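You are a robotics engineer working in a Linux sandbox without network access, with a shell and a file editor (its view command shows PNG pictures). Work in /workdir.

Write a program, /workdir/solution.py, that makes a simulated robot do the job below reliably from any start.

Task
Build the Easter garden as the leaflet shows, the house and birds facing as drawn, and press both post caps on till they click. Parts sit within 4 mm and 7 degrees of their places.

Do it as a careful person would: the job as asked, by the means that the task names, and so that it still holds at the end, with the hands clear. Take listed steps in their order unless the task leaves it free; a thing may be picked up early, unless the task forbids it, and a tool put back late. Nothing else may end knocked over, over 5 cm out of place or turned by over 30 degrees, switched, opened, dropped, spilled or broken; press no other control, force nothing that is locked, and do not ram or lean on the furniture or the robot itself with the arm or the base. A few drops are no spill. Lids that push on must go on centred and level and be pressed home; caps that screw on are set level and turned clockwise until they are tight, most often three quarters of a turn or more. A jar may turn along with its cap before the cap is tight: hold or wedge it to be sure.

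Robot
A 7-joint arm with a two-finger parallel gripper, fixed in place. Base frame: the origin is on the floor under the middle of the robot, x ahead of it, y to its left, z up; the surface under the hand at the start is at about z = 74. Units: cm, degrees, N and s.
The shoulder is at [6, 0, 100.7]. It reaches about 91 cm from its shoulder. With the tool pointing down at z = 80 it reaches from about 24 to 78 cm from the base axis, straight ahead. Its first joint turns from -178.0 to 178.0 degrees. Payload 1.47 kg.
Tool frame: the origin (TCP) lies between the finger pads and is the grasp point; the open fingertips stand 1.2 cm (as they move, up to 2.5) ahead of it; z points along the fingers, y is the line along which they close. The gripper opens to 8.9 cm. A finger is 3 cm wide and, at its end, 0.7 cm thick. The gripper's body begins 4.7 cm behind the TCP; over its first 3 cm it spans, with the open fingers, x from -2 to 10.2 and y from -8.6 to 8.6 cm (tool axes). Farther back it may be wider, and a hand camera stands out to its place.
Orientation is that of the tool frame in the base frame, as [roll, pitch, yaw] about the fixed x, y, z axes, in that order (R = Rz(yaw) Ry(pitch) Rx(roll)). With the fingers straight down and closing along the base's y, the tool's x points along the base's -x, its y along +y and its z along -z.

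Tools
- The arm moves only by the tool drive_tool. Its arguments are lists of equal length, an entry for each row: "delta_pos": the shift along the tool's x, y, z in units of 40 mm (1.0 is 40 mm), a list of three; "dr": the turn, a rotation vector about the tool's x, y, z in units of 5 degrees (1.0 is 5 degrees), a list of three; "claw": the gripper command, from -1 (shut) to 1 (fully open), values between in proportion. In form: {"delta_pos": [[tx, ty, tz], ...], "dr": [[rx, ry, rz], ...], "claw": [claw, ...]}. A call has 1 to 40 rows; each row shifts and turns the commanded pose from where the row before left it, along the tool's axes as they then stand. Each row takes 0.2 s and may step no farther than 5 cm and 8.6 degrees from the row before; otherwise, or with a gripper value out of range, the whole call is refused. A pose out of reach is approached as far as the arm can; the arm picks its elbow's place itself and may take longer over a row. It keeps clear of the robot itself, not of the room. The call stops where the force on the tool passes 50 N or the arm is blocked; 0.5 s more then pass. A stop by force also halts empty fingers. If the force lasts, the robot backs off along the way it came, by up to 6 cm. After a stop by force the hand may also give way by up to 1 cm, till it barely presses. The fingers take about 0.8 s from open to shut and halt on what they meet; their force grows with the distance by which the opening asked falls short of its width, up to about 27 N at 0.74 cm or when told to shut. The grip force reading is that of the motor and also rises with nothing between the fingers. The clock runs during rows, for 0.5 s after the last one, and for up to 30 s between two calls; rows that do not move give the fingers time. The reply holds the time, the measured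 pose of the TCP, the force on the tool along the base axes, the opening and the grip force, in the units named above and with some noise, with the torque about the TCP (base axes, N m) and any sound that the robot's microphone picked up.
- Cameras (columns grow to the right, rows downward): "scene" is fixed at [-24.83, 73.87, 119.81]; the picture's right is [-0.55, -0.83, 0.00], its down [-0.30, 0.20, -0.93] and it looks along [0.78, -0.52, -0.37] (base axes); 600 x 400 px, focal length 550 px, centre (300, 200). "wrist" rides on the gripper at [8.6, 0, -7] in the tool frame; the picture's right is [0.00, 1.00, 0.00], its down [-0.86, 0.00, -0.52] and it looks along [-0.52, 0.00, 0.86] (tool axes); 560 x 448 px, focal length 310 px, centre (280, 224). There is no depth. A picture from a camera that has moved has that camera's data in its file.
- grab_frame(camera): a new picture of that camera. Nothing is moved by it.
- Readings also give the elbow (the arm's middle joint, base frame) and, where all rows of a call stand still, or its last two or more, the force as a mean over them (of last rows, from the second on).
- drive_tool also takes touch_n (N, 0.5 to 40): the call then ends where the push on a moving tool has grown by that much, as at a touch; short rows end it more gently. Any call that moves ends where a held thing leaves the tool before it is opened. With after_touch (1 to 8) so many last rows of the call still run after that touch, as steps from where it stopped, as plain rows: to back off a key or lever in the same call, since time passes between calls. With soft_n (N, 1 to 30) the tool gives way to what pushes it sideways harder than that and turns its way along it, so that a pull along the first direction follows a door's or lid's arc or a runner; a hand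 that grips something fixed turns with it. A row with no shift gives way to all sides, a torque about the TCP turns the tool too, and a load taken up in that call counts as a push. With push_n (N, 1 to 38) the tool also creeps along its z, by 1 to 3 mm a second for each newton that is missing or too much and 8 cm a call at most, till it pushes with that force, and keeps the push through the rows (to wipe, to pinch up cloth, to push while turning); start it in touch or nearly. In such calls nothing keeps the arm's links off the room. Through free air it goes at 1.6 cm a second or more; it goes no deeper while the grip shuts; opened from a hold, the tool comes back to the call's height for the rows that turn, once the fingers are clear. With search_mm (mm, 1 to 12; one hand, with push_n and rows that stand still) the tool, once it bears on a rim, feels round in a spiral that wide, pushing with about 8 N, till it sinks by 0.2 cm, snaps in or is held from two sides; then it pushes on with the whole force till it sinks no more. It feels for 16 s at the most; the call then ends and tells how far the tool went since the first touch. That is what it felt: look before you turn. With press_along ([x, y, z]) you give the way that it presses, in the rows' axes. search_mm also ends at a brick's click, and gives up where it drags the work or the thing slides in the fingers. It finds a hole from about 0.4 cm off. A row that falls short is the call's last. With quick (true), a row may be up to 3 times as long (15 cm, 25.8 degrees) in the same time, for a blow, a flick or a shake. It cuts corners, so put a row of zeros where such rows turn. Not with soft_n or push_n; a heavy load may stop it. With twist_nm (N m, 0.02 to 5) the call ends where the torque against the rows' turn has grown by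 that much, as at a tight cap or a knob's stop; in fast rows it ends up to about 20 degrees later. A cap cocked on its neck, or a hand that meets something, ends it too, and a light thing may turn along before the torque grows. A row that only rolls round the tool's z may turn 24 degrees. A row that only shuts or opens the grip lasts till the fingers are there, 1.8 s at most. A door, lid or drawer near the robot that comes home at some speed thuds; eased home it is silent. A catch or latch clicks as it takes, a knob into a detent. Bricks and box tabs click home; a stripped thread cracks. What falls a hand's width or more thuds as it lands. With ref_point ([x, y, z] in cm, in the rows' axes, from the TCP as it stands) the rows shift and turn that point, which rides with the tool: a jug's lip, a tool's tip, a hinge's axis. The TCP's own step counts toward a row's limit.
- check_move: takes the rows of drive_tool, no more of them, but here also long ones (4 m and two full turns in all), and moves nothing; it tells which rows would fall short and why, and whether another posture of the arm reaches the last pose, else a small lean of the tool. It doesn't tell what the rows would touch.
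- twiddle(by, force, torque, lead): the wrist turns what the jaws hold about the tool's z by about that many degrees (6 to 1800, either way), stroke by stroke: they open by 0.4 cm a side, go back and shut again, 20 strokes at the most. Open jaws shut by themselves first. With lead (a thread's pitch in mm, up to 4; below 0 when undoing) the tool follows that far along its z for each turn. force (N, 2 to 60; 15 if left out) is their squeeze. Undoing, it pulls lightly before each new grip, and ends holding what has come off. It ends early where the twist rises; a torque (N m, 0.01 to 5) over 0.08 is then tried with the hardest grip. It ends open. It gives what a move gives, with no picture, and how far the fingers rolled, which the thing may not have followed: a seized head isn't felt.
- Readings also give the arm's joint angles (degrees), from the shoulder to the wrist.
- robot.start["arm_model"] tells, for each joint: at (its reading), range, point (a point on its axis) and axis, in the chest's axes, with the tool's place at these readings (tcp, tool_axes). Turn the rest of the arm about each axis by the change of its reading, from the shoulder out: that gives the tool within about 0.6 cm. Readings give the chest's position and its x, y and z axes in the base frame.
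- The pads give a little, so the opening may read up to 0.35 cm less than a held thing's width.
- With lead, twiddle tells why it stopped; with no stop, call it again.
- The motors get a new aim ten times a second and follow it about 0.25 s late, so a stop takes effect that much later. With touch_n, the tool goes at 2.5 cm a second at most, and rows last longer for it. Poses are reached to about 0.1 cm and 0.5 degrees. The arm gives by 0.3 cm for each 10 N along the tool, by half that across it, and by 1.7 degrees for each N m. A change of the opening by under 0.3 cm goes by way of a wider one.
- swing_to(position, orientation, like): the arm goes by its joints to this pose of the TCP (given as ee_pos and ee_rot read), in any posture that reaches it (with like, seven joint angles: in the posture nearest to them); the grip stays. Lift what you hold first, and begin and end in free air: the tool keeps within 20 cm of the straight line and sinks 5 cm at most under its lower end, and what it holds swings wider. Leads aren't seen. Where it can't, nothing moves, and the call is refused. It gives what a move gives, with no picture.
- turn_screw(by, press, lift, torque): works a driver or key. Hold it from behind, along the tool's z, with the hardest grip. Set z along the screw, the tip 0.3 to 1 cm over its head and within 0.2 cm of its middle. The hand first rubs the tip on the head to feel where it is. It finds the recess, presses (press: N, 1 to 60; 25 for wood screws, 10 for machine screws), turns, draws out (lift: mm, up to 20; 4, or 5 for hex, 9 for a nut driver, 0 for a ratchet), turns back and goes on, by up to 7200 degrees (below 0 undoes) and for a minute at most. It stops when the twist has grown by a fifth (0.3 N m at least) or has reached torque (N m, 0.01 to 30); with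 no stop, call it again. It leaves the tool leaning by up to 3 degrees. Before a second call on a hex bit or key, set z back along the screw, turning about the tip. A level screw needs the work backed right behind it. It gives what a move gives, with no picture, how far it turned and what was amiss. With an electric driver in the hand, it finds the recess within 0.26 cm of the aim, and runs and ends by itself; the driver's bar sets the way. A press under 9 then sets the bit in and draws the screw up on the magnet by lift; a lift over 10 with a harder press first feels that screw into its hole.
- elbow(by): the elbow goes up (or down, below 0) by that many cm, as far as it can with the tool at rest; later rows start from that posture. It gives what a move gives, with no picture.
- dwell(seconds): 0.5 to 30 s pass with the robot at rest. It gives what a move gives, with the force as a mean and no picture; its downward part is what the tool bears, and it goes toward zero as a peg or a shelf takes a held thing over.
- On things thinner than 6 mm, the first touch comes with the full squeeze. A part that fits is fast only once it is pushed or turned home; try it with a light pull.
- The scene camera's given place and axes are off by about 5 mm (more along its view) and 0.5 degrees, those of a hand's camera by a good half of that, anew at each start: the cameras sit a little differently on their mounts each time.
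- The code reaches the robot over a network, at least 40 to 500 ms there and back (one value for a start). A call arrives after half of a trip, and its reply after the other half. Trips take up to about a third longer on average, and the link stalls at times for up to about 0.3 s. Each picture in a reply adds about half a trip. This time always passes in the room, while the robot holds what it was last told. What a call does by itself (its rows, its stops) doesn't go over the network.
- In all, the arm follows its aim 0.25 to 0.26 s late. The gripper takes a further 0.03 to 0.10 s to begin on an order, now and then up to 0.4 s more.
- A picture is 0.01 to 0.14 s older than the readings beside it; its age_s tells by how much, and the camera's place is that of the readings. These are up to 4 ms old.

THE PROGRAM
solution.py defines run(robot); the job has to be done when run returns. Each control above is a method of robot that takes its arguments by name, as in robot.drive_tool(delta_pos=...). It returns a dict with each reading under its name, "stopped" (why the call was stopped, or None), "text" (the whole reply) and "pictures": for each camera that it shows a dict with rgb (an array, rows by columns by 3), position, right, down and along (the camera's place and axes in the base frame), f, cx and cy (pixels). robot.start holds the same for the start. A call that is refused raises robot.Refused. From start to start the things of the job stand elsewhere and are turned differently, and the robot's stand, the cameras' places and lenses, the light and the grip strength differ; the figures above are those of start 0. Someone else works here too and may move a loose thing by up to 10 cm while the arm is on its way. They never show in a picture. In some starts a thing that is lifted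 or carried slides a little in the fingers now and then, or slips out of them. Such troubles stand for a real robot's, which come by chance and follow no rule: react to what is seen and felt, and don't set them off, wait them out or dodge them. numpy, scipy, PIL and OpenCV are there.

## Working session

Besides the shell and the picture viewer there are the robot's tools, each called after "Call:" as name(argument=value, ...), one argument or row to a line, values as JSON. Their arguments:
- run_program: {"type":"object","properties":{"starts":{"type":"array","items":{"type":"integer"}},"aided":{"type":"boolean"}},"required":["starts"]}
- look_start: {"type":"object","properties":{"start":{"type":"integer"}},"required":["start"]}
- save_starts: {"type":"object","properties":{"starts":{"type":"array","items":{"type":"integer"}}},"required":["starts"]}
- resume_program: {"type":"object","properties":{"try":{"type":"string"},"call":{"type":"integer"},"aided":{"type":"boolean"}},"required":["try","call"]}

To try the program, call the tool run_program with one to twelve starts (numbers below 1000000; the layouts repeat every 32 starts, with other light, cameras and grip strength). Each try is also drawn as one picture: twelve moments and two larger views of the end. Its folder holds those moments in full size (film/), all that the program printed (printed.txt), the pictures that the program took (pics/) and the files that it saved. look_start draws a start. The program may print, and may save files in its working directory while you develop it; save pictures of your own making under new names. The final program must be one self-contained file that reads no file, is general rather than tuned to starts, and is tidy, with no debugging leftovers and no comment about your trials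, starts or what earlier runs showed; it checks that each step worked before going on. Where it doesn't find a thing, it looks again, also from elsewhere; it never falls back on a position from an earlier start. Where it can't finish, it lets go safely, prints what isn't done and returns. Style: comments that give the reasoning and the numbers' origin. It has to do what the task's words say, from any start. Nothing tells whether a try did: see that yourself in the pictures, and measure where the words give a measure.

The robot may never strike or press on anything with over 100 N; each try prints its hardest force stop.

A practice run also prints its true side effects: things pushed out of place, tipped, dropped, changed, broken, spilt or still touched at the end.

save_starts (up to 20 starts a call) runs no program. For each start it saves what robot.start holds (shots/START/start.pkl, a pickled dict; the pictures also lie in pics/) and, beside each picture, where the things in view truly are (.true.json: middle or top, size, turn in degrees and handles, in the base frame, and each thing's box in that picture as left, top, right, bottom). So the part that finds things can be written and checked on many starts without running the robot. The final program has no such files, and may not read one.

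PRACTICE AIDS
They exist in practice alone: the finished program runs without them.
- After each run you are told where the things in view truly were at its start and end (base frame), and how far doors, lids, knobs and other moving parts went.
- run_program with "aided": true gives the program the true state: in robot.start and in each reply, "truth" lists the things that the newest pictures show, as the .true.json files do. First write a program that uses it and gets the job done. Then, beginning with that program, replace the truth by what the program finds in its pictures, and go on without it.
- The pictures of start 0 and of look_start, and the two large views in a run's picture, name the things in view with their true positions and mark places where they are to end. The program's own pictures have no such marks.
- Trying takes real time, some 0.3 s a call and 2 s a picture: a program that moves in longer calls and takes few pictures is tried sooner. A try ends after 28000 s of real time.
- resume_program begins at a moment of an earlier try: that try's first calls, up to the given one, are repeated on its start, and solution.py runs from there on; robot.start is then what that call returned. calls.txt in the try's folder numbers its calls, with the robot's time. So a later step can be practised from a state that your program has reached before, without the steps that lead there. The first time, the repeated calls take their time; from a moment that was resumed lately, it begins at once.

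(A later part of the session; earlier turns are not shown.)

```bash
cd /workdir && cat src/j_job.py; cat dev/hooks.py dev/mk.sh
```

```text
# ---------------------------------------------------------------------------------------------
# The job
# ---------------------------------------------------------------------------------------------

class Step:
    """One part's place on the plate: its foot's pose there, and how deep it goes in."""

    def __init__(self, model, on_plate, depth):
        self.model, self.on_plate, self.depth = model, on_plate, depth
        self.part, self.seat = None, None  # the part that goes there, and how it stands once it does
        self.moves, self.clicks = 0, 0  # the moves spent on it, and the clicks heard before the first

    def seats(self, plate):
        return [Seat(plate, self.on_plate @ S, self.depth) for S in self.model.symmetries]


def leaflet_steps():
    """The steps in the leaflet's order."""
    def at(xy, z, facing=0):
        return pose((*xy, z), turn(UP, facing))

    pegged, socketed = PLATE_TOP - PEG, PLATE_TOP - SOCKET
    shoulder = pegged + 4.7  # of the posts; the pickets' tips stand 3 cm higher, the posts' pins 1.8 cm
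    rows = ([(POST, at((x, FENCE_Y), pegged), PEG) for x in POST_XS]
            + [(PICKET, at((x, FENCE_Y), socketed), SOCKET) for x in PICKET_XS]
            + [(RAIL, at((0, FENCE_Y), shoulder), 3.0)]
            + [(CAP, at((x, FENCE_Y), shoulder + 0.8), 1.0) for x in POST_XS]
            + [(HOUSE, at(HOUSE_HOLE, pegged), PEG), (ROOF, at(HOUSE_HOLE, pegged + 5.69), PEG)]
            + [(TULIPS[paint], at(hole, socketed), SOCKET) for paint, hole in TULIP_HOLES.items()]
            + [(HEN, at(HEN_HOLE, pegged), PEG)]  # looks to the right
            + [(CHICK, at(hole, pegged, -90), PEG) for hole in CHICK_HOLES]  # look to the front
            + [(EGG, at(EGG_HOLE, pegged), PEG)])
    return [Step(*row) for row in rows]


# The holders in which a part can be stood up for a new grasp: their holes, the depth, and the ways that it fits.
STANDS = {POST: (RACKED_POSTS, PEG, 4), PICKET: (RACKED_PICKETS, SOCKET, 2), HOUSE: ([HOUSE_STAND], PEG, 2),
          **{model: (PEG_STANDS, PEG, 4) for model in (HEN, CHICK, EGG)},
          **{model: (TULIP_STANDS, SOCKET, 12) for model in TULIPS.values()}}


class Builder(Fitter):
    """Decides which move comes next, and starts over where one goes wrong."""

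    DETOUR = 4.0  # what a second grasp costs, on the scale of a move's costs
    MOVES = 10  # for one step; most take one or two

    def __init__(self, robot):
        super().__init__(robot)
        self.steps = leaflet_steps()

    def free_spots(self, relief):
        """The two roomiest places on the mat, away from the table's edge and at an easy reach."""
        kit = self.world.kit
        grid = apply(kit, box(np.arange(-34.0, 35), np.arange(-2.0, 22), (0,)))
        cost = -sum((relief.at(grid, margin) < kit[2, 3] + 0.05) * 1.0 for margin in (1.5, 2.5, 3.5, 4.5, 6.0))
        cost += 0.15 * (relief.at(grid, 10.0) - kit[2, 3]) + abs(np.linalg.norm((grid - self.router.kinematics.shoulder)[:, :2], axis=1) - 48) / 12
        first = grid[cost.argmin()]
        return [first, grid[np.where(np.linalg.norm(grid - first, axis=1) > 10, cost, np.inf).argmin()]]

    def rests(self, model, R, relief):
        """Seats on the mat for a part in the attitude R, in every heading."""
        seats = []
        for rank, place in enumerate(self.free_spots(relief)):
            for heading in range(0, 360, 30):
                turned = turn(UP, heading) @ R
                T = pose(place - turned @ model.middle * [1, 1, 0] - (model.points @ turned[2]).min() * UP, turned)
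                if headroom(relief, T[None], model.skin, 0.7)[0] > -0.05:
                    seats.append(Seat(self.world.mat, inv(self.world.mat.T) @ T, 0, 0.5 * rank))
        return seats

    def stands(self, model, relief):
        holes, depth, ways = STANDS.get(model, ((), 0, 0))
        seats = [Seat(self.world.holders, pose((*hole, HOLDER_TOP - depth), turn(UP, 360 * k / ways)), depth)
                 for hole in holes for k in range(ways)]
        body = model.skin[model.skin[:, 2] > depth + 0.1]
        return [seat for seat in seats if min(headroom(relief, seat.T[None], points, 0.4)[0] for points in (body, [depth * UP])) > -0.05]

    def grasps_on(self, part):
        grasps = Grasps.on(part.model, part.T)
        for tool in part.shunned:
            grasps.cost += 4 * (turn_size((part.T @ grasps.tools)[:, :3, :3], tool[:3, :3]) < 20)
        return grasps

    def plan(self, part, seats):
        """The next move toward the seats, and all the seats that would do for that move; None if there is none."""
        model, relief, grasps = part.model, self.world.relief(part), self.grasps_on(part)
        direct = plan_move(grasps, part.T, seats, relief, self.router)
        if direct and direct.cost < 2 * self.DETOUR:
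            return direct, seats
        # By way of a stand or a free spot; each is worth what the move from there to the seats would cost.
        lying = model.settled(part.T[:3, :3])
        attitudes = [lying] * int(lying[2, 2] < 0.99) + [np.eye(3)] * (model in (ROOF, CAP, RAIL, HOUSE))
        stops = []
        for group in [self.stands(model, relief)] + [self.rests(model, R, relief) for R in attitudes]:
            onward = Grasps.on(model, group[0].T) if group else None
            known = {}
            for stop in group:
                key = tuple(stop.T[:3, :3].round(2).ravel()) if stop.depth == 0 else tuple(stop.T[:3, 3 if model.round else slice(4)].round(2).ravel())
                if key not in known:
                    known[key] = plan_move(onward, stop.T, seats[::2 if model.round else 1], relief, self.router)
                if known[key]:
                    stop.cost += self.DETOUR + known[key].cost
                    stops.append(stop)
        detour = plan_move(grasps, part.T, stops, relief, self.router)
        if direct and not (detour and detour.cost < direct.cost):
            return direct, seats
        if detour:
            return detour, stops
        return self.plan_aside(part)

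    def plan_aside(self, part):
        """Any move to a free spot, as upright as can be."""
        model, relief, R = part.model, self.world.relief(part), part.T[:3, :3]
        stops, attitudes = self.stands(model, relief), []
        righting = np.cross(R[:, 2], UP) + 1e-3 * R[:, 1]
        for attempt in [R, *(turn(righting, a) @ R for a in (50, 100) if a < angle(R[:, 2], UP) + 10), *(R @ turn(UP, a) for a in (90, -90))]:
            settled = model.settled(attempt)
            if all(angle(settled[2], other[2]) > 20 for other in attitudes):
                attitudes.append(settled)
                for stop in self.rests(model, settled, relief):
                    stop.cost += angle(settled[:, 2], UP) / 10 + 4 * (len(attitudes) == 1)
                    stops.append(stop)
        move = plan_move(self.grasps_on(part), part.T, stops, relief, self.router)
        return move and (move, stops)

    def clear_away(self, part):
        """Takes a part to a free spot. Tells whether the hand could get at it."""
        views = [] if part.carrier else self.locate(part)
        planned = self.plan_aside(part)
        if planned:
            self.pick(part, planned[0], views)
            self.place(*planned)
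        return bool(planned)

    def parts_near(self, points, distance, but, built_in=()):
        """The loose parts, and those of the given models on the plate, that come so near to the points; nearest first."""
        tree = cKDTree(points[:, :2])
        gaps = {p: tree.query(apply(p.T, p.model.skin)[:, :2])[0].min() for p in self.world.parts
                if p is not but and p.T is not None and (p.carrier is None or p.carrier is self.world.plate and p.model in built_in)}
        return sorted((p for p in gaps if gaps[p] < distance), key=lambda p: (p.carrier is not None, gaps[p]))

    def make_room(self, part, seat):
        """Clears away what keeps the hand from the part's seat, or from the part itself."""
        if any(self.clear_away(other) for other in self.parts_near(apply(seat.T, part.model.skin), 5, part)):
            return
        for other in self.parts_near(apply(part.T, part.model.skin), 8, part, (HEN, CHICK, EGG, *TULIPS.values())):
            if self.clear_away(other) and self.clear_away(part):
                return
        raise Setback("the hand can't get at it")

    def advance(self, part, seats):
        """Makes one move for the sake of a step. Gives the seat if the part is now in it."""
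        if any(self.clear_away(other) for other in self.parts_near(apply(seats[0].T, part.model.skin), 0.5, part)):
            return None
        views = [] if part.carrier is self.world.holders else self.locate(part)
        nearest = min(seats, key=lambda seat: turn_size(seat.T[:3, :3], part.T[:3, :3]))
        shift, turned = differ(part.model, part.T, nearest.T)
        if shift < 0.3 and turned < 6:  # it only looked wrong, or has dropped in
            part.carrier = self.world.plate
            return nearest
        planned = self.plan(part, seats)
        if not planned:
            return self.make_room(part, seats[0])
        self.pick(part, planned[0], views)
        seat = self.place(*planned)
        return seat if seat.carrier is self.world.plate else None

    def confirm(self, part, seat):
        """Sees that a part stands in its seat, and presses it home if it isn't."""
        for force in (10, 20, None):
            height = self.standing(part, seat, [self.arm.look()])
            if height is None or height > self.HOME:
                height = self.standing(part, seat, self.views_of(apply(seat.T, part.model.corners), (20, 25), 2, 45, [part]))
            if height is not None and height < self.HOME + 0.1 * (force is None):
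                return
            if height is None or force is None:
                part.carrier = None
                raise Setback("it doesn't stand in its place")
            self.press(part, force)

    def click_on(self, cap, clicks):
        """Presses a cap until the microphone has heard more than so many clicks."""
        for force in (25, 33, 40):
            if self.arm.clicks == clicks:
                self.press(cap, force)
        if self.arm.clicks == clicks:
            raise Setback("it didn't click")

    def recover(self):
        """Gets the hand empty and into free air."""
        if self.part is None:
            return
        try:
            self.check_grip()
            model, relief = self.part.model, self.world.relief()
            stops = self.rests(model, model.settled(self.lay[:3, :3]), relief)
            grasp = Grasps([inv(self.held)], [self.arm.gap], [self.arm.gap + 1.2], [0.0])
            move = plan_move(grasp, None, stops, relief, self.router)
            if move:
                self.place(move, stops)
        except Setback as setback:
            print(f"While setting it down: {setback}.")
        if self.part:  # as it is, straight down on a free spot
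            relief = self.world.relief()
            try:
                self.travel(raised(relief, pose(self.free_spots(relief)[0], self.arm.aim[:3, :3]), self.load()), relief)
            except Setback:
                pass
            self.arm.rise(self.world.kit[2, 3] - self.arm.aim[2, 3], step=0.4, touch_n=3)
            self.let_go(self.arm.gap + 1.2, self.world.mat)

    def is_done(self, step):
        return step.seat is not None and step.part.carrier is self.world.plate

    def work_on(self, step):
        """Spends one move on a step."""
        world = self.world
        taken = [other.part for other in self.steps if other is not step]
        if step.part is None:
            step.part = min((p for p in world.parts if p.model is step.model and p not in taken), key=lambda p: p.T is None)
            step.clicks = self.arm.clicks
        step.seat, step.moves = None, step.moves + 1
        try:
            seat = self.advance(step.part, step.seats(world.plate))
            if seat:
                self.confirm(step.part, seat)
                if step.model is CAP:
                    self.click_on(step.part, step.clicks)
                step.seat = seat
        except Setback as setback:
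            print(f"The {step.part.name}: {setback}.")
            self.recover()

    def inspect(self):
        """Looks the garden over once more, since a later move may have knocked an earlier part."""
        plate = self.world.plate
        views = self.views_of(apply(plate.T, PLATE.corners), (27, 32), 4, 35, self.world.things())
        for step in self.steps:
            height = self.standing(step.part, step.seat, views)
            if height is None or height > self.HOME + 0.1:
                print(f"The {step.part.name} needs a second look.")
                step.seat = None

    def build(self):
        """Tells whether the garden was finished."""
        for _ in range(3):
            try:
                self.get_bearings()
                break
            except Setback as setback:
                print(f"While looking around: {setback}.")
        else:
            return False
        for inspected in (False, True):
            while (step := next((s for s in self.steps if not self.is_done(s)), None)):
                if step.moves == self.MOVES:
                    return False
                self.work_on(step)
            if not inspected:
                self.inspect()
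        return True


def run(robot):
    builder = Builder(robot)
    finished = builder.build()
    builder.arm.rise(8)
    if finished:
        print("The garden is built, and both caps have clicked.")
    else:
        print("Not done:", ", ".join(NAMES[s.model] for s in builder.steps if not builder.is_done(s)) + ".")


# ---- development hooks ----
import pickle, time, os, traceback, re, copy
np.set_printoptions(precision=2, suppress=True, linewidth=220)
LOG = open(globals().get('LOGNAME', 'log.txt'), 'w'); T0 = time.time(); STATE = dict(calls=0, depth=0, job=None, pics=[])
ALL = [MAT, HOLDERS, PLATE, LEAFLET, POST, PICKET, RAIL, CAP, HOUSE, ROOF, HEN, CHICK, EGG, *TULIPS.values()]
def log(*a):
    LOG.write(f"[{STATE['calls']:4d} {time.time()-T0:5.0f}] " + '  ' * STATE['depth'] + ' '.join(map(str, a)) + '\n'); LOG.flush()
class Pk(pickle.Pickler):
    def persistent_id(self, o):
        if isinstance(o, Model): return ALL.index(o)
        if isinstance(o, Relief): return 'relief'
        if isinstance(o, type) and o in (World, Thing, Seat, Kinematics, Step): return o.__name__
class Un(pickle.Unpickler):
    def persistent_load(self, i): return None if i == 'relief' else globals()[i] if isinstance(i, str) else ALL[i]
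def kitp(T, m=None):
    w = STATE['job'].world; A = inv(w.kit) @ T
    return f"{apply(A, m.middle) if m else A[:3,3]} tilt {angle(A[:3,2],UP):.0f} yaw {np.degrees(np.arctan2(A[1,0],A[0,0])):.0f}"
def snap(job):
    w = job.world
    return None if w is None else dict(things=[(t.name, ALL.index(t.model), t.T, None if t.carrier is None else t.carrier.name) for t in (w.mat, w.holders, w.plate, w.leaflet, *w.parts)],
                                       tint=w.tint, held=job.held if job.part else None, part=job.part and w.parts.index(job.part))
class Spy:
    def __init__(s, r): s.r = r; s.start = r.start; s.Refused = r.Refused
    def __getattr__(s, n):
        f = getattr(s.r, n)
        def g(**k):
            STATE['calls'] += 1
            try: o = f(**k)
            except s.r.Refused as e: log('REFUSED', n, e); raise
            job = STATE['job']
            if n == 'grab_frame':
                if job: STATE['pics'].append(dict(call=STATE['calls'], cam=k['camera'], pic={a: b for a, b in o['pictures'][k['camera']].items() if a != 'rgb'}, T=camera_pose(o['pictures'][k['camera']]) @ inv(job.arm.camera), gap=job.arm.gap, mount=job.arm.mount.copy(), snap=snap(job), truth=o.get('truth')))
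            else:
                extra = [l for l in o['text'].split('\n') if l and not re.match(r'(time|ee_pos|ee_rot|force|torque|finger_gap|grasp_force|joint angles|elbow|chest|joints allow|stopped in)', l) and not (l.startswith('mean force') and 'push_n' not in k)]
                opts = {a: b for a, b in k.items() if a in ('touch_n', 'push_n', 'search_mm')}
                if extra or o['stopped'] or np.linalg.norm(o['force']) > 3 or STATE.get('verbose'):
                    h = ''
                    if STATE.get('seat') and job.part: 
                        F = inv(STATE['seat'].T) @ pose(o['ee_pos'], Rotation.from_euler('xyz', o['ee_rot'], degrees=True).as_matrix()) @ job.held
                        h = 'foot %s %.1f' % (F[:3, 3], np.degrees(np.arctan2(F[1, 0], F[0, 0])))
                    log('.', *opts.values(), 'F', o['force'], 'gap', o['finger_gap'], h, '|', (o['stopped'] or '').replace('stopped in ', '').replace('the force on the tool changed by as much as was asked', 'TOUCH').split(';')[0][:90], '|', ' '.join(extra)[:200])
            return o
        return g
def wrap(cls, name, before=None, after=None):
    f = getattr(cls, name)
    def g(self, *a, **k):
        if before:
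            t = before(self, *a, **k)
            if t: log(name, t)
        STATE['depth'] += 1
        try: r = f(self, *a, **k)
        except Setback as e: log('SETBACK in', name, e); raise
        finally: STATE['depth'] -= 1
        if after:
            t = after(self, r, *a, **k)
            if t: log(name, '->', t)
        return r
    setattr(cls, name, g)
def sight(s): return f"sup {s.support:.2f} paint {s.paint:.1f} area {s.area:.1f} merit {s.merit:.1f}"
def movetxt(job, part, pl):
    if not pl: return 'NONE'
    m = pl[0]; K = job.world.kit; a, b = inv(K) @ part.T @ m.tool, inv(K) @ m.seat.T @ m.tool
    return f"to {m.seat.carrier.name} {kitp(m.seat.T)} cost {m.cost:.1f} w {m.width} open {m.opening:.1f} lean {angle(a[:3,2],-UP):.0f}/{angle(b[:3,2],-UP):.0f} cam {a[:3,0].round(1)} {b[:3,0].round(1)} tcp {m.tool[:3,3]}"
def reg_before(job, c, *a): STATE['washeld'] = job.held
def reg(job, r, c, *a):
    H, H0 = job.held, STATE['washeld']; e = difference(H, H0, np.zeros(3))
    return f"{r} foot moved {e[:3]} turn(tool) {np.degrees(e[3:]).round(1)} spin {np.degrees(e[3:]) @ H0[:3,2]:.1f}"
def save_state(job, name):
    with open(name, 'wb') as f:
        Pk(f).dump(dict(calls=STATE['calls'], world=job.world, steps=job.steps, clicks=job.arm.clicks, kin=job.arm.kinematics, mount=job.arm.mount, camera=job.arm.camera, aim=job.arm.aim, asked=job.arm.asked_gap, q=job.arm.q))
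    pickle.dump(STATE['pics'], open('pics.pkl', 'wb'))
def step_before(job, step):
    if not STATE.get('mock'): save_state(job, f"state{STATE['calls']:04d}.pkl")
    return f"==== {step.index} {NAMES[step.model]} move {step.moves}"
def ins_before(job, seat): STATE['seat'] = seat; STATE['verbose'] = VERBOSE
def ins_after(job, r, seat): STATE['seat'] = None; STATE['verbose'] = False
def track_before(job, c, v): STATE['was'] = c.T
def track_after(job, r, c, v):
    e = difference(c.T, STATE['was'], c.model.middle)
    if not r or np.abs(e[:2]).max() > 0.06 or abs(e[5]) > 0.004: return f"{c.name} {r} {e[:2]} {np.degrees(e[5]):.2f}"
def sink_before(job, seat):
    F = inv(seat.T) @ job.arm.T @ job.held; A = inv(seat.T) @ job.arm.aim @ job.held
    STATE['hover'] = f"aim {A[:2,3]} {np.degrees(np.arctan2(A[1,0],A[0,0])):.1f} hover {F[:3,3]}"
def sink_after(job, r, seat):
    F = inv(seat.T) @ job.arm.T @ job.held
    return f"{STATE['hover']} end {F[:3,3]} {np.degrees(np.arctan2(F[1,0],F[0,0])):.1f} F {job.arm.force}"
_steps = leaflet_steps
def leaflet_steps():
    s = _steps()
    for k, x in enumerate(s): x.index = k
    return [s[k] for k in STEPS] if STEPS is not None else s
def hook_all():
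    wrap(Builder, 'work_on', step_before)
    wrap(Builder, 'plan', None, lambda j, r, p, s: movetxt(j, p, r))
    wrap(Builder, 'plan_aside', None, lambda j, r, p: movetxt(j, p, r))
    wrap(Builder, 'clear_away', lambda j, p: p.name)
    wrap(Builder, 'make_room', lambda j, p, s: p.name)
    wrap(Builder, 'inspect', lambda j: 'all')
    wrap(Builder, 'recover', lambda j: 'holding' if j.part else None)
    wrap(Scout, 'identify', None, lambda j, r, p, *a, **k: f"{p.name} " + (kitp(p.T, p.model) + ' ' + sight(r) if r else 'NONE'))
    wrap(Scout, 'search', lambda j, p, *a: p.name)
    wrap(Scout, 'track', track_before, track_after)
    wrap(Scout, 'get_bearings', None, lambda j, r: f"kit {j.world.kit[:3,3]} mount {j.arm.mount[:3,3]} leaflet {kitp(j.world.leaflet.T)}")
    wrap(Fitter, 'pick', None, lambda j, r, p, m, v: f"gap {j.arm.gap} of {m.width} off {(j.held @ m.tool)[:3,3]}")
    wrap(Fitter, 'last_look', lambda j, p, v: STATE.update(wasp=p.T), lambda j, r, p, v: f"{difference(p.T, STATE['wasp'], p.model.middle)[:3]}")
    wrap(Fitter, 'regard', reg_before, reg)
    wrap(Fitter, 'replan', lambda j, *a: 'now')
    wrap(Fitter, 'insert', ins_before, ins_after)
    wrap(Fitter, 'sink', sink_before, sink_after)
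    wrap(Fitter, 'held_sideways', None, lambda j, r: str(r))
    wrap(Fitter, 'standing', None, lambda j, r, p, s, v: f"{p.name} {r if r is None else round(r,2)} n{len(v)} {difference(p.T, s.T, p.model.middle)[:3]} turn {differ(p.model, p.T, s.T)[1]:.1f}")
    wrap(Fitter, 'press', lambda j, p, f: f"{p.name} {f}")
def load_job(robot, path):
    st = Un(open(path, 'rb')).load(); job = Builder.__new__(Builder); arm = Arm.__new__(Arm)
    arm.robot, arm.kinematics, arm.mount, arm.camera, arm.aim, arm.asked_gap, arm.clicks = robot, st['kin'], st['mount'], st['camera'], st['aim'], st['asked'], 0
    arm.read(robot.start); arm.clicks = st.get('clicks', 0)
    job.robot, job.arm, job.rng, job.router, job.world, job.part, job.held = robot, arm, np.random.default_rng(0), Router(arm.kinematics), st['world'], None, None
    for t in job.world.parts: t.__dict__.setdefault('lost_at', None)
    job.world.shift(job.world.plate, job.world.plate.T); STATE.update(job=job, calls=st['calls'])
    old = {s.index: s for s in st.get('steps', [])}
    job.steps = [old.get(s.index, s) for s in leaflet_steps()]
    job.get_bearings = lambda: None
    return job
_run, _Builder = run, Builder
def run(robot):
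    spy = Spy(robot); hook_all()
    if 'extra_hooks' in globals(): extra_hooks()
    def make(robot):
        STATE['job'] = load_job(spy, RESUME) if RESUME else _Builder(spy)
        return STATE['job']
    try:
        job = make(spy); real = globals()['Builder']; globals()['Builder'] = type('B', (), dict(__new__=lambda c, r: job)); 
        try: _run(spy)
        finally: globals()['Builder'] = real
    except Exception: log(traceback.format_exc()); print(traceback.format_exc()[-600:])
    pickle.dump(STATE['pics'], open('pics.pkl', 'wb')); log('end')
#!/bin/bash
# mk.sh [STEPS] [RESUME] [VERBOSE] [extra.py]
cd /workdir; printf '\nSTEPS=%s\nRESUME=%s\nVERBOSE=%s\n' "${1:-None}" "${2:-None}" "${3:-False}" > dev/cfg.py
cat src/*.py dev/cfg.py dev/hooks.py $4 > solution.py; python3 -m py_compile solution.py
```

```bash
cd /workdir && cat src/d_vision.py src/e_find.py
```

```text
# ---------------------------------------------------------------------------------------------
# Pictures, and fitting a model's outline to the edges in them
# ---------------------------------------------------------------------------------------------

def camera_pose(picture):
    axes = np.array([picture["right"], picture["down"], picture["along"]]).T
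    return pose(picture["position"], Rotation.from_matrix(axes).as_matrix())


class View:
    """A picture and its camera. `mount` is the camera's error on its mount, shared by all its views."""

    def __init__(self, picture, mount, tool=None, gap=None):
        self.given, self.mount, self.tool, self.gap = camera_pose(picture), mount, tool, gap
        self.f, self.centre = picture["f"], np.array([picture["cx"], picture["cy"]]) - 0.5
        self.rgb = np.ascontiguousarray(picture["rgb"], np.uint8)
        self.size = np.array(self.rgb.shape[1::-1])
        self.mask_fingers()

    @property
    def T(self):
        return self.given @ self.mount

    def mask_fingers(self):
        fingers = np.zeros(self.rgb.shape[:2], np.uint8)
        for corners in finger_blocks(self.gap) if self.tool is not None else ():
            cv2.fillConvexPoly(fingers, cv2.convexHull(self.pixels(apply(self.tool, corners)).round().astype(np.int32)), 1)
        self.clear = cv2.dilate(fingers, np.ones((7, 7), np.uint8)) == 0

    def pixels(self, points):
        seen = apply(inv(self.T), points)
        return seen[..., :2] / np.maximum(seen[..., 2:], 0.5) * self.f + self.centre

    def rays(self, pixels):
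        return unit(np.c_[(pixels - self.centre) / self.f, np.ones(len(pixels))]) @ self.T[:3, :3].T

    def on_level(self, pixels, z):
        """Where the pixels' rays meet a level plane."""
        rays, origin = self.rays(pixels), self.T[:3, 3]
        return origin + rays * ((z - origin[2]) / np.minimum(rays[:, 2], -1e-3))[:, None]

    def shows(self, pixels, border=4):
        """Whether the pixels lie in the picture and beside the fingers."""
        at = np.clip(np.round(pixels), 0, self.size - 1).astype(int)
        return ((at >= border) & (at < self.size - border)).all(-1) & self.clear[at[..., 1], at[..., 0]]


def hidden(things, origin, points, slack=0.05):
    """Which points one of the things (pairs of a model and a pose) hides from the origin."""
    reach, rays = np.linalg.norm(points - origin, axis=1), unit(points - origin)
    covered = np.zeros(len(points), bool)
    for model, T in things:
        to = apply(T, model.middle) - origin
        near = np.nonzero(to @ to - (rays @ to) ** 2 < model.radius ** 2)[0]
        if len(near):
            covered[near] |= cast(model.bulk, apply(inv(T), origin), rays[near] @ T[:3, :3])[0] < reach[near] - slack
    return covered


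def outline(model, T, view, others=(), footed=False):
    """Points of the model where the picture should show an edge, and that edge's normals in the picture.

    They lie 2.5 px apart. Where the foot matters most (`footed`), its edges get four times as many,
    and the top, where a tulip's petals leave the model's outline, gets none.
    """
    origin = apply(inv(T), view.T[:3, 3])
    facing = (model.sides * (origin - model.edges[:, :1])).sum(-1) > 0
    crease = facing.all(1) & model.sharp
    chosen = (facing[:, 0] != facing[:, 1]) | crease
    edges, crease = model.edges[chosen], crease[chosen]
    along = np.diff(view.pixels(apply(T, edges)), axis=1)[:, 0]
    length = np.linalg.norm(along, axis=1)
    spacing = np.where(footed & (edges[..., 2].max(1) < PEG + 0.01), 0.6, 2.5)
    count = np.where(length < 0.5, 0, np.clip(length / spacing, 1, 60)).astype(int)
    edge = np.repeat(np.arange(len(edges)), count)
    share = (np.arange(len(edge)) - (np.cumsum(count) - count)[edge] + 0.5) / count[edge]
    points = edges[edge, 0] + share[:, None] * (edges[edge, 1] - edges[edge, 0])
    pixels = view.pixels(apply(T, points))
    keep = view.shows(pixels) & ~(footed & (points[:, 2] > 6.3))
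    keep[keep] = ~hidden([(model, T), *others], view.T[:3, 3], apply(T, points[keep]))
    points, pixels, edge = points[keep], pixels[keep], edge[keep]
    normals = unit(along[edge])[:, ::-1] * [1, -1]
    left, right = (cast(model.solids, origin, view.rays(pixels + side * normals) @ T[:3, :3])[1] for side in (1.2, -1.2))
    keep = (model.paints[left] != model.paints[right]) | (crease[edge] & (left == right) & (left >= 0))
    return points[keep], normals[keep]


def nearest_edges(view, pixels, normals, reach):
    """How far along its normal from each pixel an edge lies, and how plain it is (0 to 1)."""
    t = np.arange(-reach - 1, reach + 1.01, 0.25)
    line = pixels[:, None] + t[:, None] * normals[:, None]
    image, across = view.rgb.astype(np.float32), normals[:, None, ::-1] * [1, -1]
    profile = sum(cv2.remap(image, np.float32(line + side * across), None, cv2.INTER_CUBIC) for side in (-1, 0, 1)) / 3
    slope, t = np.linalg.norm(profile[:, 4:] - profile[:, :-4], axis=2), t[3:-3]
    before, middle, after = slope[:, :-2], slope[:, 1:-1], slope[:, 2:]
    merit = ((middle >= before) & (middle > after)) * np.minimum(middle, 40) * np.exp(-0.5 * (t / (0.6 * reach)) ** 2)
    best = np.arange(len(merit)), merit.argmax(1)
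    a, b, c = before[best], middle[best], after[best]
    found = merit[best] > 0
    # The grain makes slopes of about 4 levels a pixel; from 19 on an edge counts in full.
    return t[best[1]] + found * 0.125 * (a - c) / np.minimum(a - 2 * b + c, -1e-6), found * np.clip((b - 4) / 15, 0, 1)


def match(model, T, views, reach, others=(), footed=False):
    """For each view: the outline's points and normals, the pixels of the edges found, and their weights."""
    matches = []
    for view in views:
        points, normals = outline(model, T, view, others, footed)
        if len(points):
            pixels = view.pixels(apply(T, points))
            offset, weight = nearest_edges(view, pixels, normals, reach)
            matches.append((view, points, normals, pixels + offset[:, None] * normals, weight))
    return matches


def misses(T, view, points, normals, pixels):
    return ((view.pixels(apply(T, points)) - pixels) * normals).sum(1)


def near(T0, about, shift, degrees, axes=np.eye(3)):
    """A prior: the pose is T0, give or take so much along and about each of the axes (columns)."""
    spread = np.r_[np.broadcast_to(shift, 3), np.radians(np.broadcast_to(degrees, 3))]
    return lambda T: (difference(T, T0, about).reshape(2, 3) @ axes).ravel() / spread


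def fit(model, T, views, prior, reaches=(4, 2.5, 1.5), others=(), footed=False):
    """The pose near T whose outline lies on the pictures' edges, and the share of the outline that does."""
    noise = 1.0  # px; neighbouring samples err together, so each counts less than its own scatter says
    for reach in reaches:
        matches = match(model, T, views, reach, others, footed)
        for _ in range(4):
            about = apply(T, model.middle)
            errors = [prior(T)]
            slopes = [np.array([prior(nudged(T, 1e-4 * step, about)) - errors[0] for step in np.eye(6)]).T / 1e-4]
            for view, points, normals, pixels, weight in matches:
                miss, world = misses(T, view, points, normals, pixels), apply(T, points)
                seen = apply(inv(view.T), world)
                pull = np.c_[normals, -(normals * seen[:, :2]).sum(1) / seen[:, 2]] * (view.f / seen[:, 2:]) @ view.T[:3, :3].T
                weight = np.sqrt(weight / (1 + (miss / (reach / 4)) ** 2)) / noise
                errors.append(weight * miss)
                slopes.append(weight[:, None] * np.c_[pull, np.cross(world - about, pull)])
            J = np.vstack(slopes)
            T = nudged(T, -np.linalg.solve(J.T @ J + np.eye(6), J.T @ np.concatenate(errors)), about)
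    slack = 1.4 if footed else 0.9  # px; a held part is so near that the model's own errors show
    on_edge = [np.minimum(1, 2 * m[4]) * (np.abs(misses(T, *m[:4])) < slack) for m in matches]
    return T, np.concatenate(on_edge).mean() if matches else 0.0


def calibrate(plate, views, others=()):
    """Corrects the views' mount in place, and gives the plate's pose and how well it fits.

    The plate lies level; seen from several sides, its holes tell its place from the camera's error.
    """
    mount, level = views[0].mount, np.eye(6)[[0, 1, 2, 5]]
    spread = np.r_[0.3, 0.3, 0.5, np.radians([0.3] * 3)]  # the mount's error, as the robot's sheet gives it

    def errors(x):
        mount[:] = nudged(np.eye(4), x[:6], np.zeros(3))
        T = nudged(plate, x[6:] @ level, plate[:3, 3])
        return np.concatenate([misses(T, *m[:4]) * np.sqrt(m[4]) for m in matches] + [x[:6] / spread])

    for reach in (8, 5, 3, 2, 1.5):
        matches = match(PLATE, plate, views, reach, others)
        x = np.r_[difference(mount, np.eye(4), np.zeros(3)), np.zeros(4)]
        x = least_squares(errors, x, loss="cauchy", f_scale=reach / 5, x_scale=np.r_[spread, 0.3, 0.3, 0.3, 0.01], max_nfev=15).x
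        errors(x)
        plate = nudged(plate, x[6:] @ level, plate[:3, 3])
    for view in views:
        view.mask_fingers()
    return plate, np.concatenate([np.abs(misses(plate, *m[:4])) < 0.9 for m in matches]).mean()


# ---------------------------------------------------------------------------------------------
# Finding things by their paint
# ---------------------------------------------------------------------------------------------

TABLE_Z = 74.0  # from the robot's sheet; the plate's fit gives the exact height


def green_patches(view):
    """The picture's green patches, largest first, as outlines at the height of the plate's top."""
    hue, saturation, value = cv2.split(cv2.cvtColor(cv2.blur(view.rgb, (3, 3)), cv2.COLOR_RGB2HSV))
    green = ((hue > 38) & (hue < 78) & (saturation > 45) & (value > 35)).astype(np.uint8)
    contours, _ = cv2.findContours(cv2.morphologyEx(green, cv2.MORPH_OPEN, np.ones((3, 3))), cv2.RETR_EXTERNAL, cv2.CHAIN_APPROX_NONE)
    return [view.on_level(c[:, 0], TABLE_Z + MAT_THICKNESS + PLATE_TOP)[:, :2]
            for c in sorted(contours, key=cv2.contourArea, reverse=True)[:4] if cv2.contourArea(c) > 150]


def plate_in(view):
    """The plate's rough pose, if the picture shows all of it."""
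    for patch in green_patches(view):
        corners = cv2.boxPoints(cv2.minAreaRect(patch.astype(np.float32)))
        short, long = sorted(np.diff(corners[:3], axis=0), key=np.linalg.norm)
        if abs(np.linalg.norm(long) - 28) < 2.5 and abs(np.linalg.norm(short) - 15) < 2.5:
            poses = [pose((*corners.mean(0), TABLE_Z + MAT_THICKNESS), turn(UP, np.degrees(np.arctan2(long[1], long[0])) + half))
                     for half in (0, 180)]
            # The outline fits either way round; the holes tell the back from the front.
            fits = [fit(PLATE, T, [view], near(T, PLATE.middle, 1, (0.1, 0.1, 3)), (8, 5, 3, 2)) for T in poses]
            T, support = max(fits, key=lambda f: f[1])
            if support > 0.6:
                return T
    return None


# Hue (degrees) and saturation, the scatter along and across the saturation's direction, and the
# brightness as a multiple of the mat's with the scatter of its logarithm. The mat is taken as grey.
PAINTS = {
    "mat": (0, 0.0, 0.05, 0.04, 0.95, 0.40), "table": (35, 0.37, 0.06, 0.015, 2.3, 0.40),
    "wood": (35, 0.43, 0.06, 0.02, 2.2, 0.40), "green": (109, 0.53, 0.10, 0.025, 2.1, 0.40),
    "hole": (110, 0.40, 0.35, 0.30, 0.6, 0.60), "white": (44, 0.07, 0.05, 0.03, 2.9, 0.28),
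    "cream": (42, 0.27, 0.04, 0.012, 2.6, 0.28), "brown": (25, 0.40, 0.08, 0.05, 0.8, 0.30),
    "yellow": (45, 0.74, 0.09, 0.04, 2.5, 0.30), "orange": (22, 0.68, 0.11, 0.04, 1.9, 0.40),
    "red": (3, 0.68, 0.10, 0.025, 2.1, 0.35), "pink": (344, 0.38, 0.05, 0.03, 2.6, 0.30),
    "purple": (273, 0.40, 0.06, 0.035, 1.9, 0.35), "blue": (210, 0.50, 0.08, 0.035, 2.3, 0.35),
    "teal": (182, 0.52, 0.12, 0.05, 1.7, 0.35), "stem": (118, 0.41, 0.08, 0.04, 1.25, 0.35),
    "black": (40, 0.25, 0.25, 0.10, 0.6, 0.50), "glare": (37, 0.27, 0.06, 0.02, 3.8, 0.15),
}
ANY_PAINT = -2.5  # log density of a colour that nothing explains, on the scale of Evidence.likeness
SURE = 3.0  # no pixel counts for more than this, for or against


class Evidence:
    """How much better each pixel of a view suits a paint than what is known to be there."""

    def __init__(self, view, world, skip=()):
        self.view, self.cache = view, {}
        expected, blocked = self.sketch(world, skip)
        self.open = view.clear & ~blocked
        rgb = view.rgb / world.tint.astype(np.float32)
        hue, saturation, self.value = cv2.split(cv2.cvtColor(rgb, cv2.COLOR_RGB2HSV))
        self.chroma = cv2.polarToCart(saturation, hue, angleInDegrees=True)
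        # Dark pixels are grainy, and a clipped channel bends the hue.
        self.doubt = (1.5 / (self.value + 5)) ** 2 + np.float32(0.05 ** 2) * (view.rgb.max(2) > 248)
        levels = [self.value[::4, ::4][(expected == k)[::4, ::4] & self.open[::4, ::4]] / paint[4]
                  for k, paint in enumerate(PAINTS.values())]
        self.brightness = np.log((self.value + 1) / np.float32(np.median(np.concatenate(levels + [[55.0]]))))
        self.known = np.full(expected.shape, ANY_PAINT, np.float32)
        for k, paint in enumerate(PAINTS):
            # Beyond the table (255) lie the grey floor and the robot's stand; the table may shine.
            also = {"mat": 255, "white": 255, "glare": list(PAINTS).index("table")}.get(paint, k)
            where = (expected == k) | (expected == also)
            where = cv2.dilate(where.astype(np.uint8), np.ones((5, 5), np.uint8)) > 0
            self.known[where] = np.maximum(self.known[where], self.likeness(paint, where))

    def sketch(self, world, skip):
        """The paint that each pixel should show, by its index, and where the leaflet fills the picture."""
        view, index = self.view, list(PAINTS).index
        rows, columns = np.mgrid[1.5:view.size[1]:4, 1.5:view.size[0]:4]
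        pixels = np.c_[columns.ravel(), rows.ravel()]
        x, y, _ = apply(inv(world.kit), view.on_level(pixels, world.kit[2, 3])).T
        ground = np.where((abs(x) < 39) & (y > -7) & (y < 26), index("mat"), np.where(y > TABLE_FRONT, index("table"), 255))
        leaflet = np.zeros(len(pixels), bool)
        if world.leaflet.T is not None:
            leaflet = hidden([(LEAFLET, world.leaflet.T)], view.T[:3, 3], view.T[:3, 3] + 300 * view.rays(pixels))
        expected, blocked = (cv2.resize(a.astype(np.uint8).reshape(rows.shape), tuple(view.size), interpolation=cv2.INTER_NEAREST)
                             for a in (ground, leaflet))
        for model, T in world.shapes(world.mat, world.leaflet, *skip):
            eye = apply(inv(T), view.T[:3, 3])
            for solid in model.bulk + [s for s in model.solids if s.mark and s.middle @ eye > 0 or s.paint == "hole"]:
                points = apply(T, solid.points)
                if apply(inv(view.T), points)[:, 2].min() > 1:
                    cv2.fillConvexPoly(expected, cv2.convexHull(view.pixels(points).round().astype(np.int32)), index(solid.paint))
        return expected, cv2.dilate(blocked, np.ones((9, 9), np.uint8)) > 0

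    def likeness(self, paint, where=...):
        """The log density of the pixels' colours under a paint, with long tails for glints and shadows."""
        hue, saturation, along, across, level, spread = PAINTS[paint]
        c, s = float(np.cos(np.radians(hue))), float(np.sin(np.radians(hue)))
        a, b = self.chroma[0][where], self.chroma[1][where]
        along, across = along ** 2 + self.doubt[where], across ** 2 + self.doubt[where]
        off = (a * c + b * s - saturation) ** 2 / along + (b * c - a * s) ** 2 / across
        shade = ((self.brightness[where] - float(np.log(level))) / spread) ** 2
        return -4 * np.log1p(off / 6) - 2.5 * np.log1p(shade / 4) - 0.5 * np.log(along * across * spread ** 2) - 4.5

    def of(self, paint):
        if paint not in self.cache:
            self.cache[paint] = np.clip(self.likeness(paint) - self.known, -SURE, SURE) * self.open
        return self.cache[paint]


def spot(model, evidences, world, centre=None, within=np.inf):
    """Places where several views show the paint of the model's main solid in about its size, best first."""
    size = -model.core.distance(model.core.middle[None])[0]
    places, maps = [], []
    for evidence in evidences:
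        view = evidence.view
        width = max(3, int(1.6 * max(size, 0.5) * view.f / max(view.T[2, 3] - world.kit[2, 3], 12))) | 1
        inner, outer = (cv2.blur(evidence.of(model.core.paint), (k * width, k * width)) for k in (1, 5))
        maps.append(inner - np.maximum(outer, 0))
        smooth = cv2.GaussianBlur(inner, (0, 0), width / 3)
        rows, columns = np.nonzero((inner > 0.3) & (smooth >= cv2.dilate(smooth, np.ones((width, width), np.uint8))))
        best = np.argsort(-maps[-1][rows, columns])[:25]
        places += [view.on_level(np.c_[columns[best], rows[best]], world.kit[2, 3] + z) for z in np.arange(0, 8, 0.7)]
    places = np.vstack(places)
    x, y, _ = apply(inv(world.kit), places).T
    above = places[:, 2] - world.ground.at(places)
    keep = (abs(x) < 62) & (y > TABLE_FRONT - 3) & (y < 48) & (above > size - 0.6) & (above < model.core.middle[2] + 2.5)
    if centre is not None:
        keep &= np.linalg.norm(places - centre, axis=1) < within
    places, total, count = places[keep], -0.03 * abs(above[keep] - size), 0.5  # in doubt, it lies on the ground
    for evidence, merit in zip(evidences, maps):
        pixels = evidence.view.pixels(places)
        columns, rows = np.clip(pixels.round(), 0, evidence.view.size - 1).astype(int).T
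        seen = evidence.view.shows(pixels) & evidence.open[rows, columns]
        total, count = total + seen * np.maximum(merit[rows, columns], -1.5), count + seen
    merit, chosen = total / count ** 0.75, []
    for k in np.argsort(-merit):
        if merit[k] > 0.2 and all(np.linalg.norm(places[k] - other) > 1 + 1.5 * size for other in chosen):
            chosen.append(places[k])
    return chosen[:4]


def search_poses(model, place, evidences, world, rng):
    """Poses with the model's main solid near the place that cover its paints well, best first.

    Random turns each climb on their own, so that poses which look alike all stay in the race.
    """
    sides, points, solids, areas = model.aspects
    points, corners = points - np.float32(model.core.middle), np.float32(model.corners - model.core.middle)
    paints, paint_of = np.unique(model.paints[:-1], return_inverse=True)
    maps = [np.array([cv2.copyMakeBorder(cv2.blur(e.of(p), (3, 3)), 1, 1, 1, 1, cv2.BORDER_CONSTANT) for p in paints]) for e in evidences]

    def clearance(R, p):
        outer = corners @ np.float32(R.transpose(0, 2, 1)) + np.float32(p[:, None])
        return (outer[..., 2] - world.ground.at(outer)).min(1)

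    def merits(R, p):
        total = -0.5 * areas.mean() * np.minimum(clearance(R, p) ** 2, 1)
        for evidence, stack in zip(evidences, maps):
            view = evidence.view
            axes, eye = view.T[:3, :3], view.T[:3, 3]
            side = (((eye - p)[:, None] @ R)[:, 0] @ sides.T).argmax(1)
            seen = points[side] @ np.float32(R.transpose(0, 2, 1) @ axes) + np.float32((p - eye) @ axes)[:, None]
            at = np.clip(seen[..., :2] / np.maximum(seen[..., 2:], 0.5) * view.f + np.float32(view.centre + 1.5), 0, view.size + 1).astype(np.int32)
            total += areas[side] * stack[paint_of[solids[side]], at[..., 1], at[..., 0]].mean(1)
        return total

    R = Rotation.random(1500, rng).as_matrix()
    R[:120] = [turn(UP, 3 * k) for k in range(120)]
    p = place + rng.normal(0, 0.15, (len(R), 3))
    sight = unit(sum(unit(e.view.T[:3, 3] - place) for e in evidences) + 0.3 * UP)
    p[::2] -= np.outer(clearance(R[::2], p[::2]) / sight[2], sight)  # half of them start on the ground
    merit = merits(R, p)
    for kept, degrees, shift in [(200, 14, 0.35)] * 3 + [(90, 9, 0.2)] * 5 + [(40, 5, 0.1)] * 8:
        best = np.argsort(-merit)[:kept]
        R, p, merit = R[best], p[best], merit[best]
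        for turning, shifting in ((1, 0.3), (0, 1), (0.6, 0.6)):
            R1 = Rotation.from_rotvec(rng.normal(0, turning * np.radians(degrees), (kept, 3))).as_matrix() @ R
            p1 = p + rng.normal(0, shifting * shift, (kept, 3))
            merit1 = merits(R1, p1)
            better = merit1 > merit
            R[better], p[better], merit[better] = R1[better], p1[better], merit1[better]
    return [pose(p[k] - R[k] @ model.core.middle, R[k]) for k in np.argsort(-merit)]


def paint_merit(model, T, evidences, others=()):
    """The evidence summed over all that the views should show of the model, and that area (both in cm^2)."""
    total = area = 0.0
    for evidence in evidences:
        view = evidence.view
        eye, corners = view.T[:3, 3], view.pixels(apply(T, model.corners))
        low, high = np.maximum(corners.min(0) - 2, 0).astype(int), np.minimum(corners.max(0) + 3, view.size).astype(int)
        if (high <= low).any():
            continue
        scale = np.linalg.norm(apply(T, model.middle) - eye) / view.f
        step = max(1, int(0.035 * model.radius / scale))
        rows, columns = np.mgrid[low[1] // step * step:high[1]:step, low[0] // step * step:high[0]:step].reshape(2, -1)
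        rays = view.rays(np.c_[columns, rows])
        depth, solid = cast(model.solids, apply(inv(T), eye), rays @ T[:3, :3])
        seen = (solid >= 0) & evidence.open[rows, columns]
        seen[seen] = ~hidden(others, eye, eye + rays[seen] * depth[seen, None], 0.3)
        for k in np.unique(solid[seen]):
            here = seen & (solid == k)
            total += evidence.of(model.paints[k])[rows[here], columns[here]].sum() * (step * scale) ** 2
        area += seen.sum() * (step * scale) ** 2
    return total, area


def differ(model, T, other):
    """How far two poses of a model are apart (cm, degrees), leaving out turns that change nothing."""
    turned = angle(T[:3, 2], other[:3, 2]) if model.round else min(turn_size((T @ S)[:3, :3], other[:3, :3]) for S in model.symmetries)
    return np.linalg.norm(apply(T, model.middle) - apply(other, model.middle)), turned


class Sighting:
    """A pose fitted to some views, and how well their edges and paints bear it out."""

    def __init__(self, model, T, evidences, others, prior=None, reaches=(4, 2.5, 1.5)):
        prior = prior or near(T, model.middle, 0.5, 15)
        self.T, self.support = fit(model, T, [e.view for e in evidences], prior, reaches, others)
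        paint, self.area = paint_merit(model, self.T, evidences, others)
        self.paint = paint / max(self.area, 1e-6)
        self.merit = paint + SURE * self.support * self.area

    @property
    def holds(self):
        return self.support > 0.45 and self.paint > 0.3


def recognise(model, place, evidences, world, others, rng):
    """The best sighting of a model near a place."""
    evidences_there = [e for e in evidences if e.view.shows(e.view.pixels(place), -20)] or evidences
    guesses = []
    for T in search_poses(model, place, evidences_there, world, rng):
        if len(guesses) < 4 and all(differ(model, T, guess)[1] > 25 for guess in guesses):
            guesses.append(T)
    return plumbed(model, max((Sighting(model, T, evidences, others) for T in guesses), key=lambda s: s.merit), evidences, others)


def refine(model, best, evidences, others):
    """A beak, a door or a peg is too small to steer the search, so this tries the poses that differ only in those."""
    def turned(R):
        return best.T @ pose(model.core.middle) @ pose(R=R) @ pose(-model.core.middle)

    tumbled = [turned(R) for R in Rotation.create_group("O").as_matrix() if R[2, 2] < 0.5]
    tumbled.sort(key=lambda T: -paint_merit(model, T, evidences, others)[0])
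    best = max([best] + [Sighting(model, T, evidences, others) for T in tumbled[:4]], key=lambda s: s.merit)
    spun = [] if model.round else [turned(turn(UP, a)) for a in np.arange(22.5, 360 / model.ways - 1, 22.5)]
    best = max([best] + [Sighting(model, T, evidences, others) for T in spun], key=lambda s: s.merit)
    return plumbed(model, Sighting(model, best.T, evidences, others, reaches=(2, 1.5, 1.5)), evidences, others)


def plumbed(model, sighting, evidences, others):
    """A part that stands on level ground is plumb, which the pictures of a round one hardly tell."""
    if angle(sighting.T[:3, 2], UP) > 12:
        return sighting
    R = turn_between(sighting.T[:3, 2], UP) @ sighting.T[:3, :3]
    T = pose(apply(sighting.T, model.middle) - R @ model.middle, R)
    plumb = Sighting(model, T, evidences, others, near(T, model.middle, 0.5, (0.01, 0.01, 15)), (2.5, 1.5))
    return plumb if plumb.merit > sighting.merit - 0.12 * sighting.area else sighting


def in_fingers(model, held, view, others, felt=False):
    """A held part's pose in the tool's frame, as the view shows it; it was `held` before.

    Between flat pads a part can slide, and turn about the line between them; a round body can also roll.
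    `felt` says that a touch has just told its height.
    """
    tool, T = view.tool, view.tool @ held
    pinch = tool @ pose((0, 0, fingertip(view.gap) - 1))
    centre, sight = apply(inv(T), pinch[:3, 3]), unit(apply(T, model.middle) - view.T[:3, 3])
    across = unit(np.cross(tool[:3, 1], sight))
    axes = np.array([across, tool[:3, 1], np.cross(across, tool[:3, 1])]).T

    def fitted(guess, prior, doubt):
        """The merit counts the outline's samples that lie on an edge, less those that don't."""
        found, support = fit(model, guess, [view], prior, (3, 2.5, 2), others, footed=True)
        return (2 * support - 1) * len(outline(model, found, view, others, footed=True)[0]) - doubt, found

    fits = [fitted(T, near(T, centre, (0.05, 0.06, 0.02), (0.5, 1, 0.5), axes), 0)]
    down = tool[:3, 1] * tool[2, 1] - UP
    for degrees, drop in itertools.product((0, -4, 4, -10, 10, -18, 18), (0,) if felt else (-0.3, 0, 0.25, 0.5, 0.8)):
        guess = shifted(pinch @ pose(R=turn(Y_AXIS, degrees)) @ inv(pinch) @ T, drop * down)
        doubt = (4 if felt else 16) + abs(degrees) + 15 * abs(drop)  # unless it shows plainly, the part stayed as it was
        fits.append(fitted(guess, near(guess, centre, (0.03 if felt else 0.1, 0.06, 0.02), (0.5, 3, 0.5), axes), doubt))
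    T = max(fits, key=lambda f: f[0])[1]
    if model in (CHICK, EGG):
        spun = [(T @ pose(R=turn(UP, spin)), abs(spin) / 2) for spin in range(-40, 50, 10)]
        T = max((fitted(guess, near(guess, centre, 0.03, (2, 2, 5), guess[:3, :3]), doubt) for guess, doubt in spun), key=lambda f: f[0])[1]
        T = fitted(T, near(T, centre, 0.03, (2, 2, 10), T[:3, :3]), 0)[1]
    return inv(tool) @ T


def find_leaflet(evidences, world, rng):
    """The pose at which the leaflet's face covers what isn't table, and the ground before it is bare."""
    face = [(x, 0.5 + 0.44 * up, 0.9 * up) for x in (-20.3, -14, -7, 0, 7, 14, 20.3) for up in (0.2, 1, 3, 8)]
    bare = [(x, -0.6, 0) for x in np.linspace(-20, 20, 14)] + [(x, y, 0) for x in (-21.8, 21.8, -24, 24) for y in (0, 0.5, 1)]
    points, sign = np.array(face + bare), np.r_[np.ones(len(face)), -np.ones(len(bare))]
    maps = [cv2.blur(np.where(e.known == ANY_PAINT, SURE, e.of("white")) * e.open, (3, 3)) for e in evidences]
    tries = rng.uniform((-25, 22, -25), (25, 45, 25), (6000, 3))
    for spread in (1.5, 1, 0.6, 0.3, 0.15):
        turns = Rotation.from_rotvec(np.outer(np.radians(tries[:, 2]), UP)).as_matrix()
        placed = apply(world.kit, points @ turns.transpose(0, 2, 1) + np.c_[tries[:, :2], np.full(len(tries), -MAT_THICKNESS)][:, None])
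        merit = 0.0
        for evidence, strange in zip(evidences, maps):
            pixels = evidence.view.pixels(placed)
            at = np.clip(pixels.round(), 0, evidence.view.size - 1).astype(int)
            merit = merit + (strange[at[..., 1], at[..., 0]] * evidence.view.shows(pixels)) @ sign
        best = tries[np.argsort(-merit)[:20]]
        tries = np.repeat(best, 40, 0) + rng.normal(0, spread, (800, 3))
    return world.kit @ pose((*best[0, :2], -MAT_THICKNESS), turn(UP, best[0, 2]))
```

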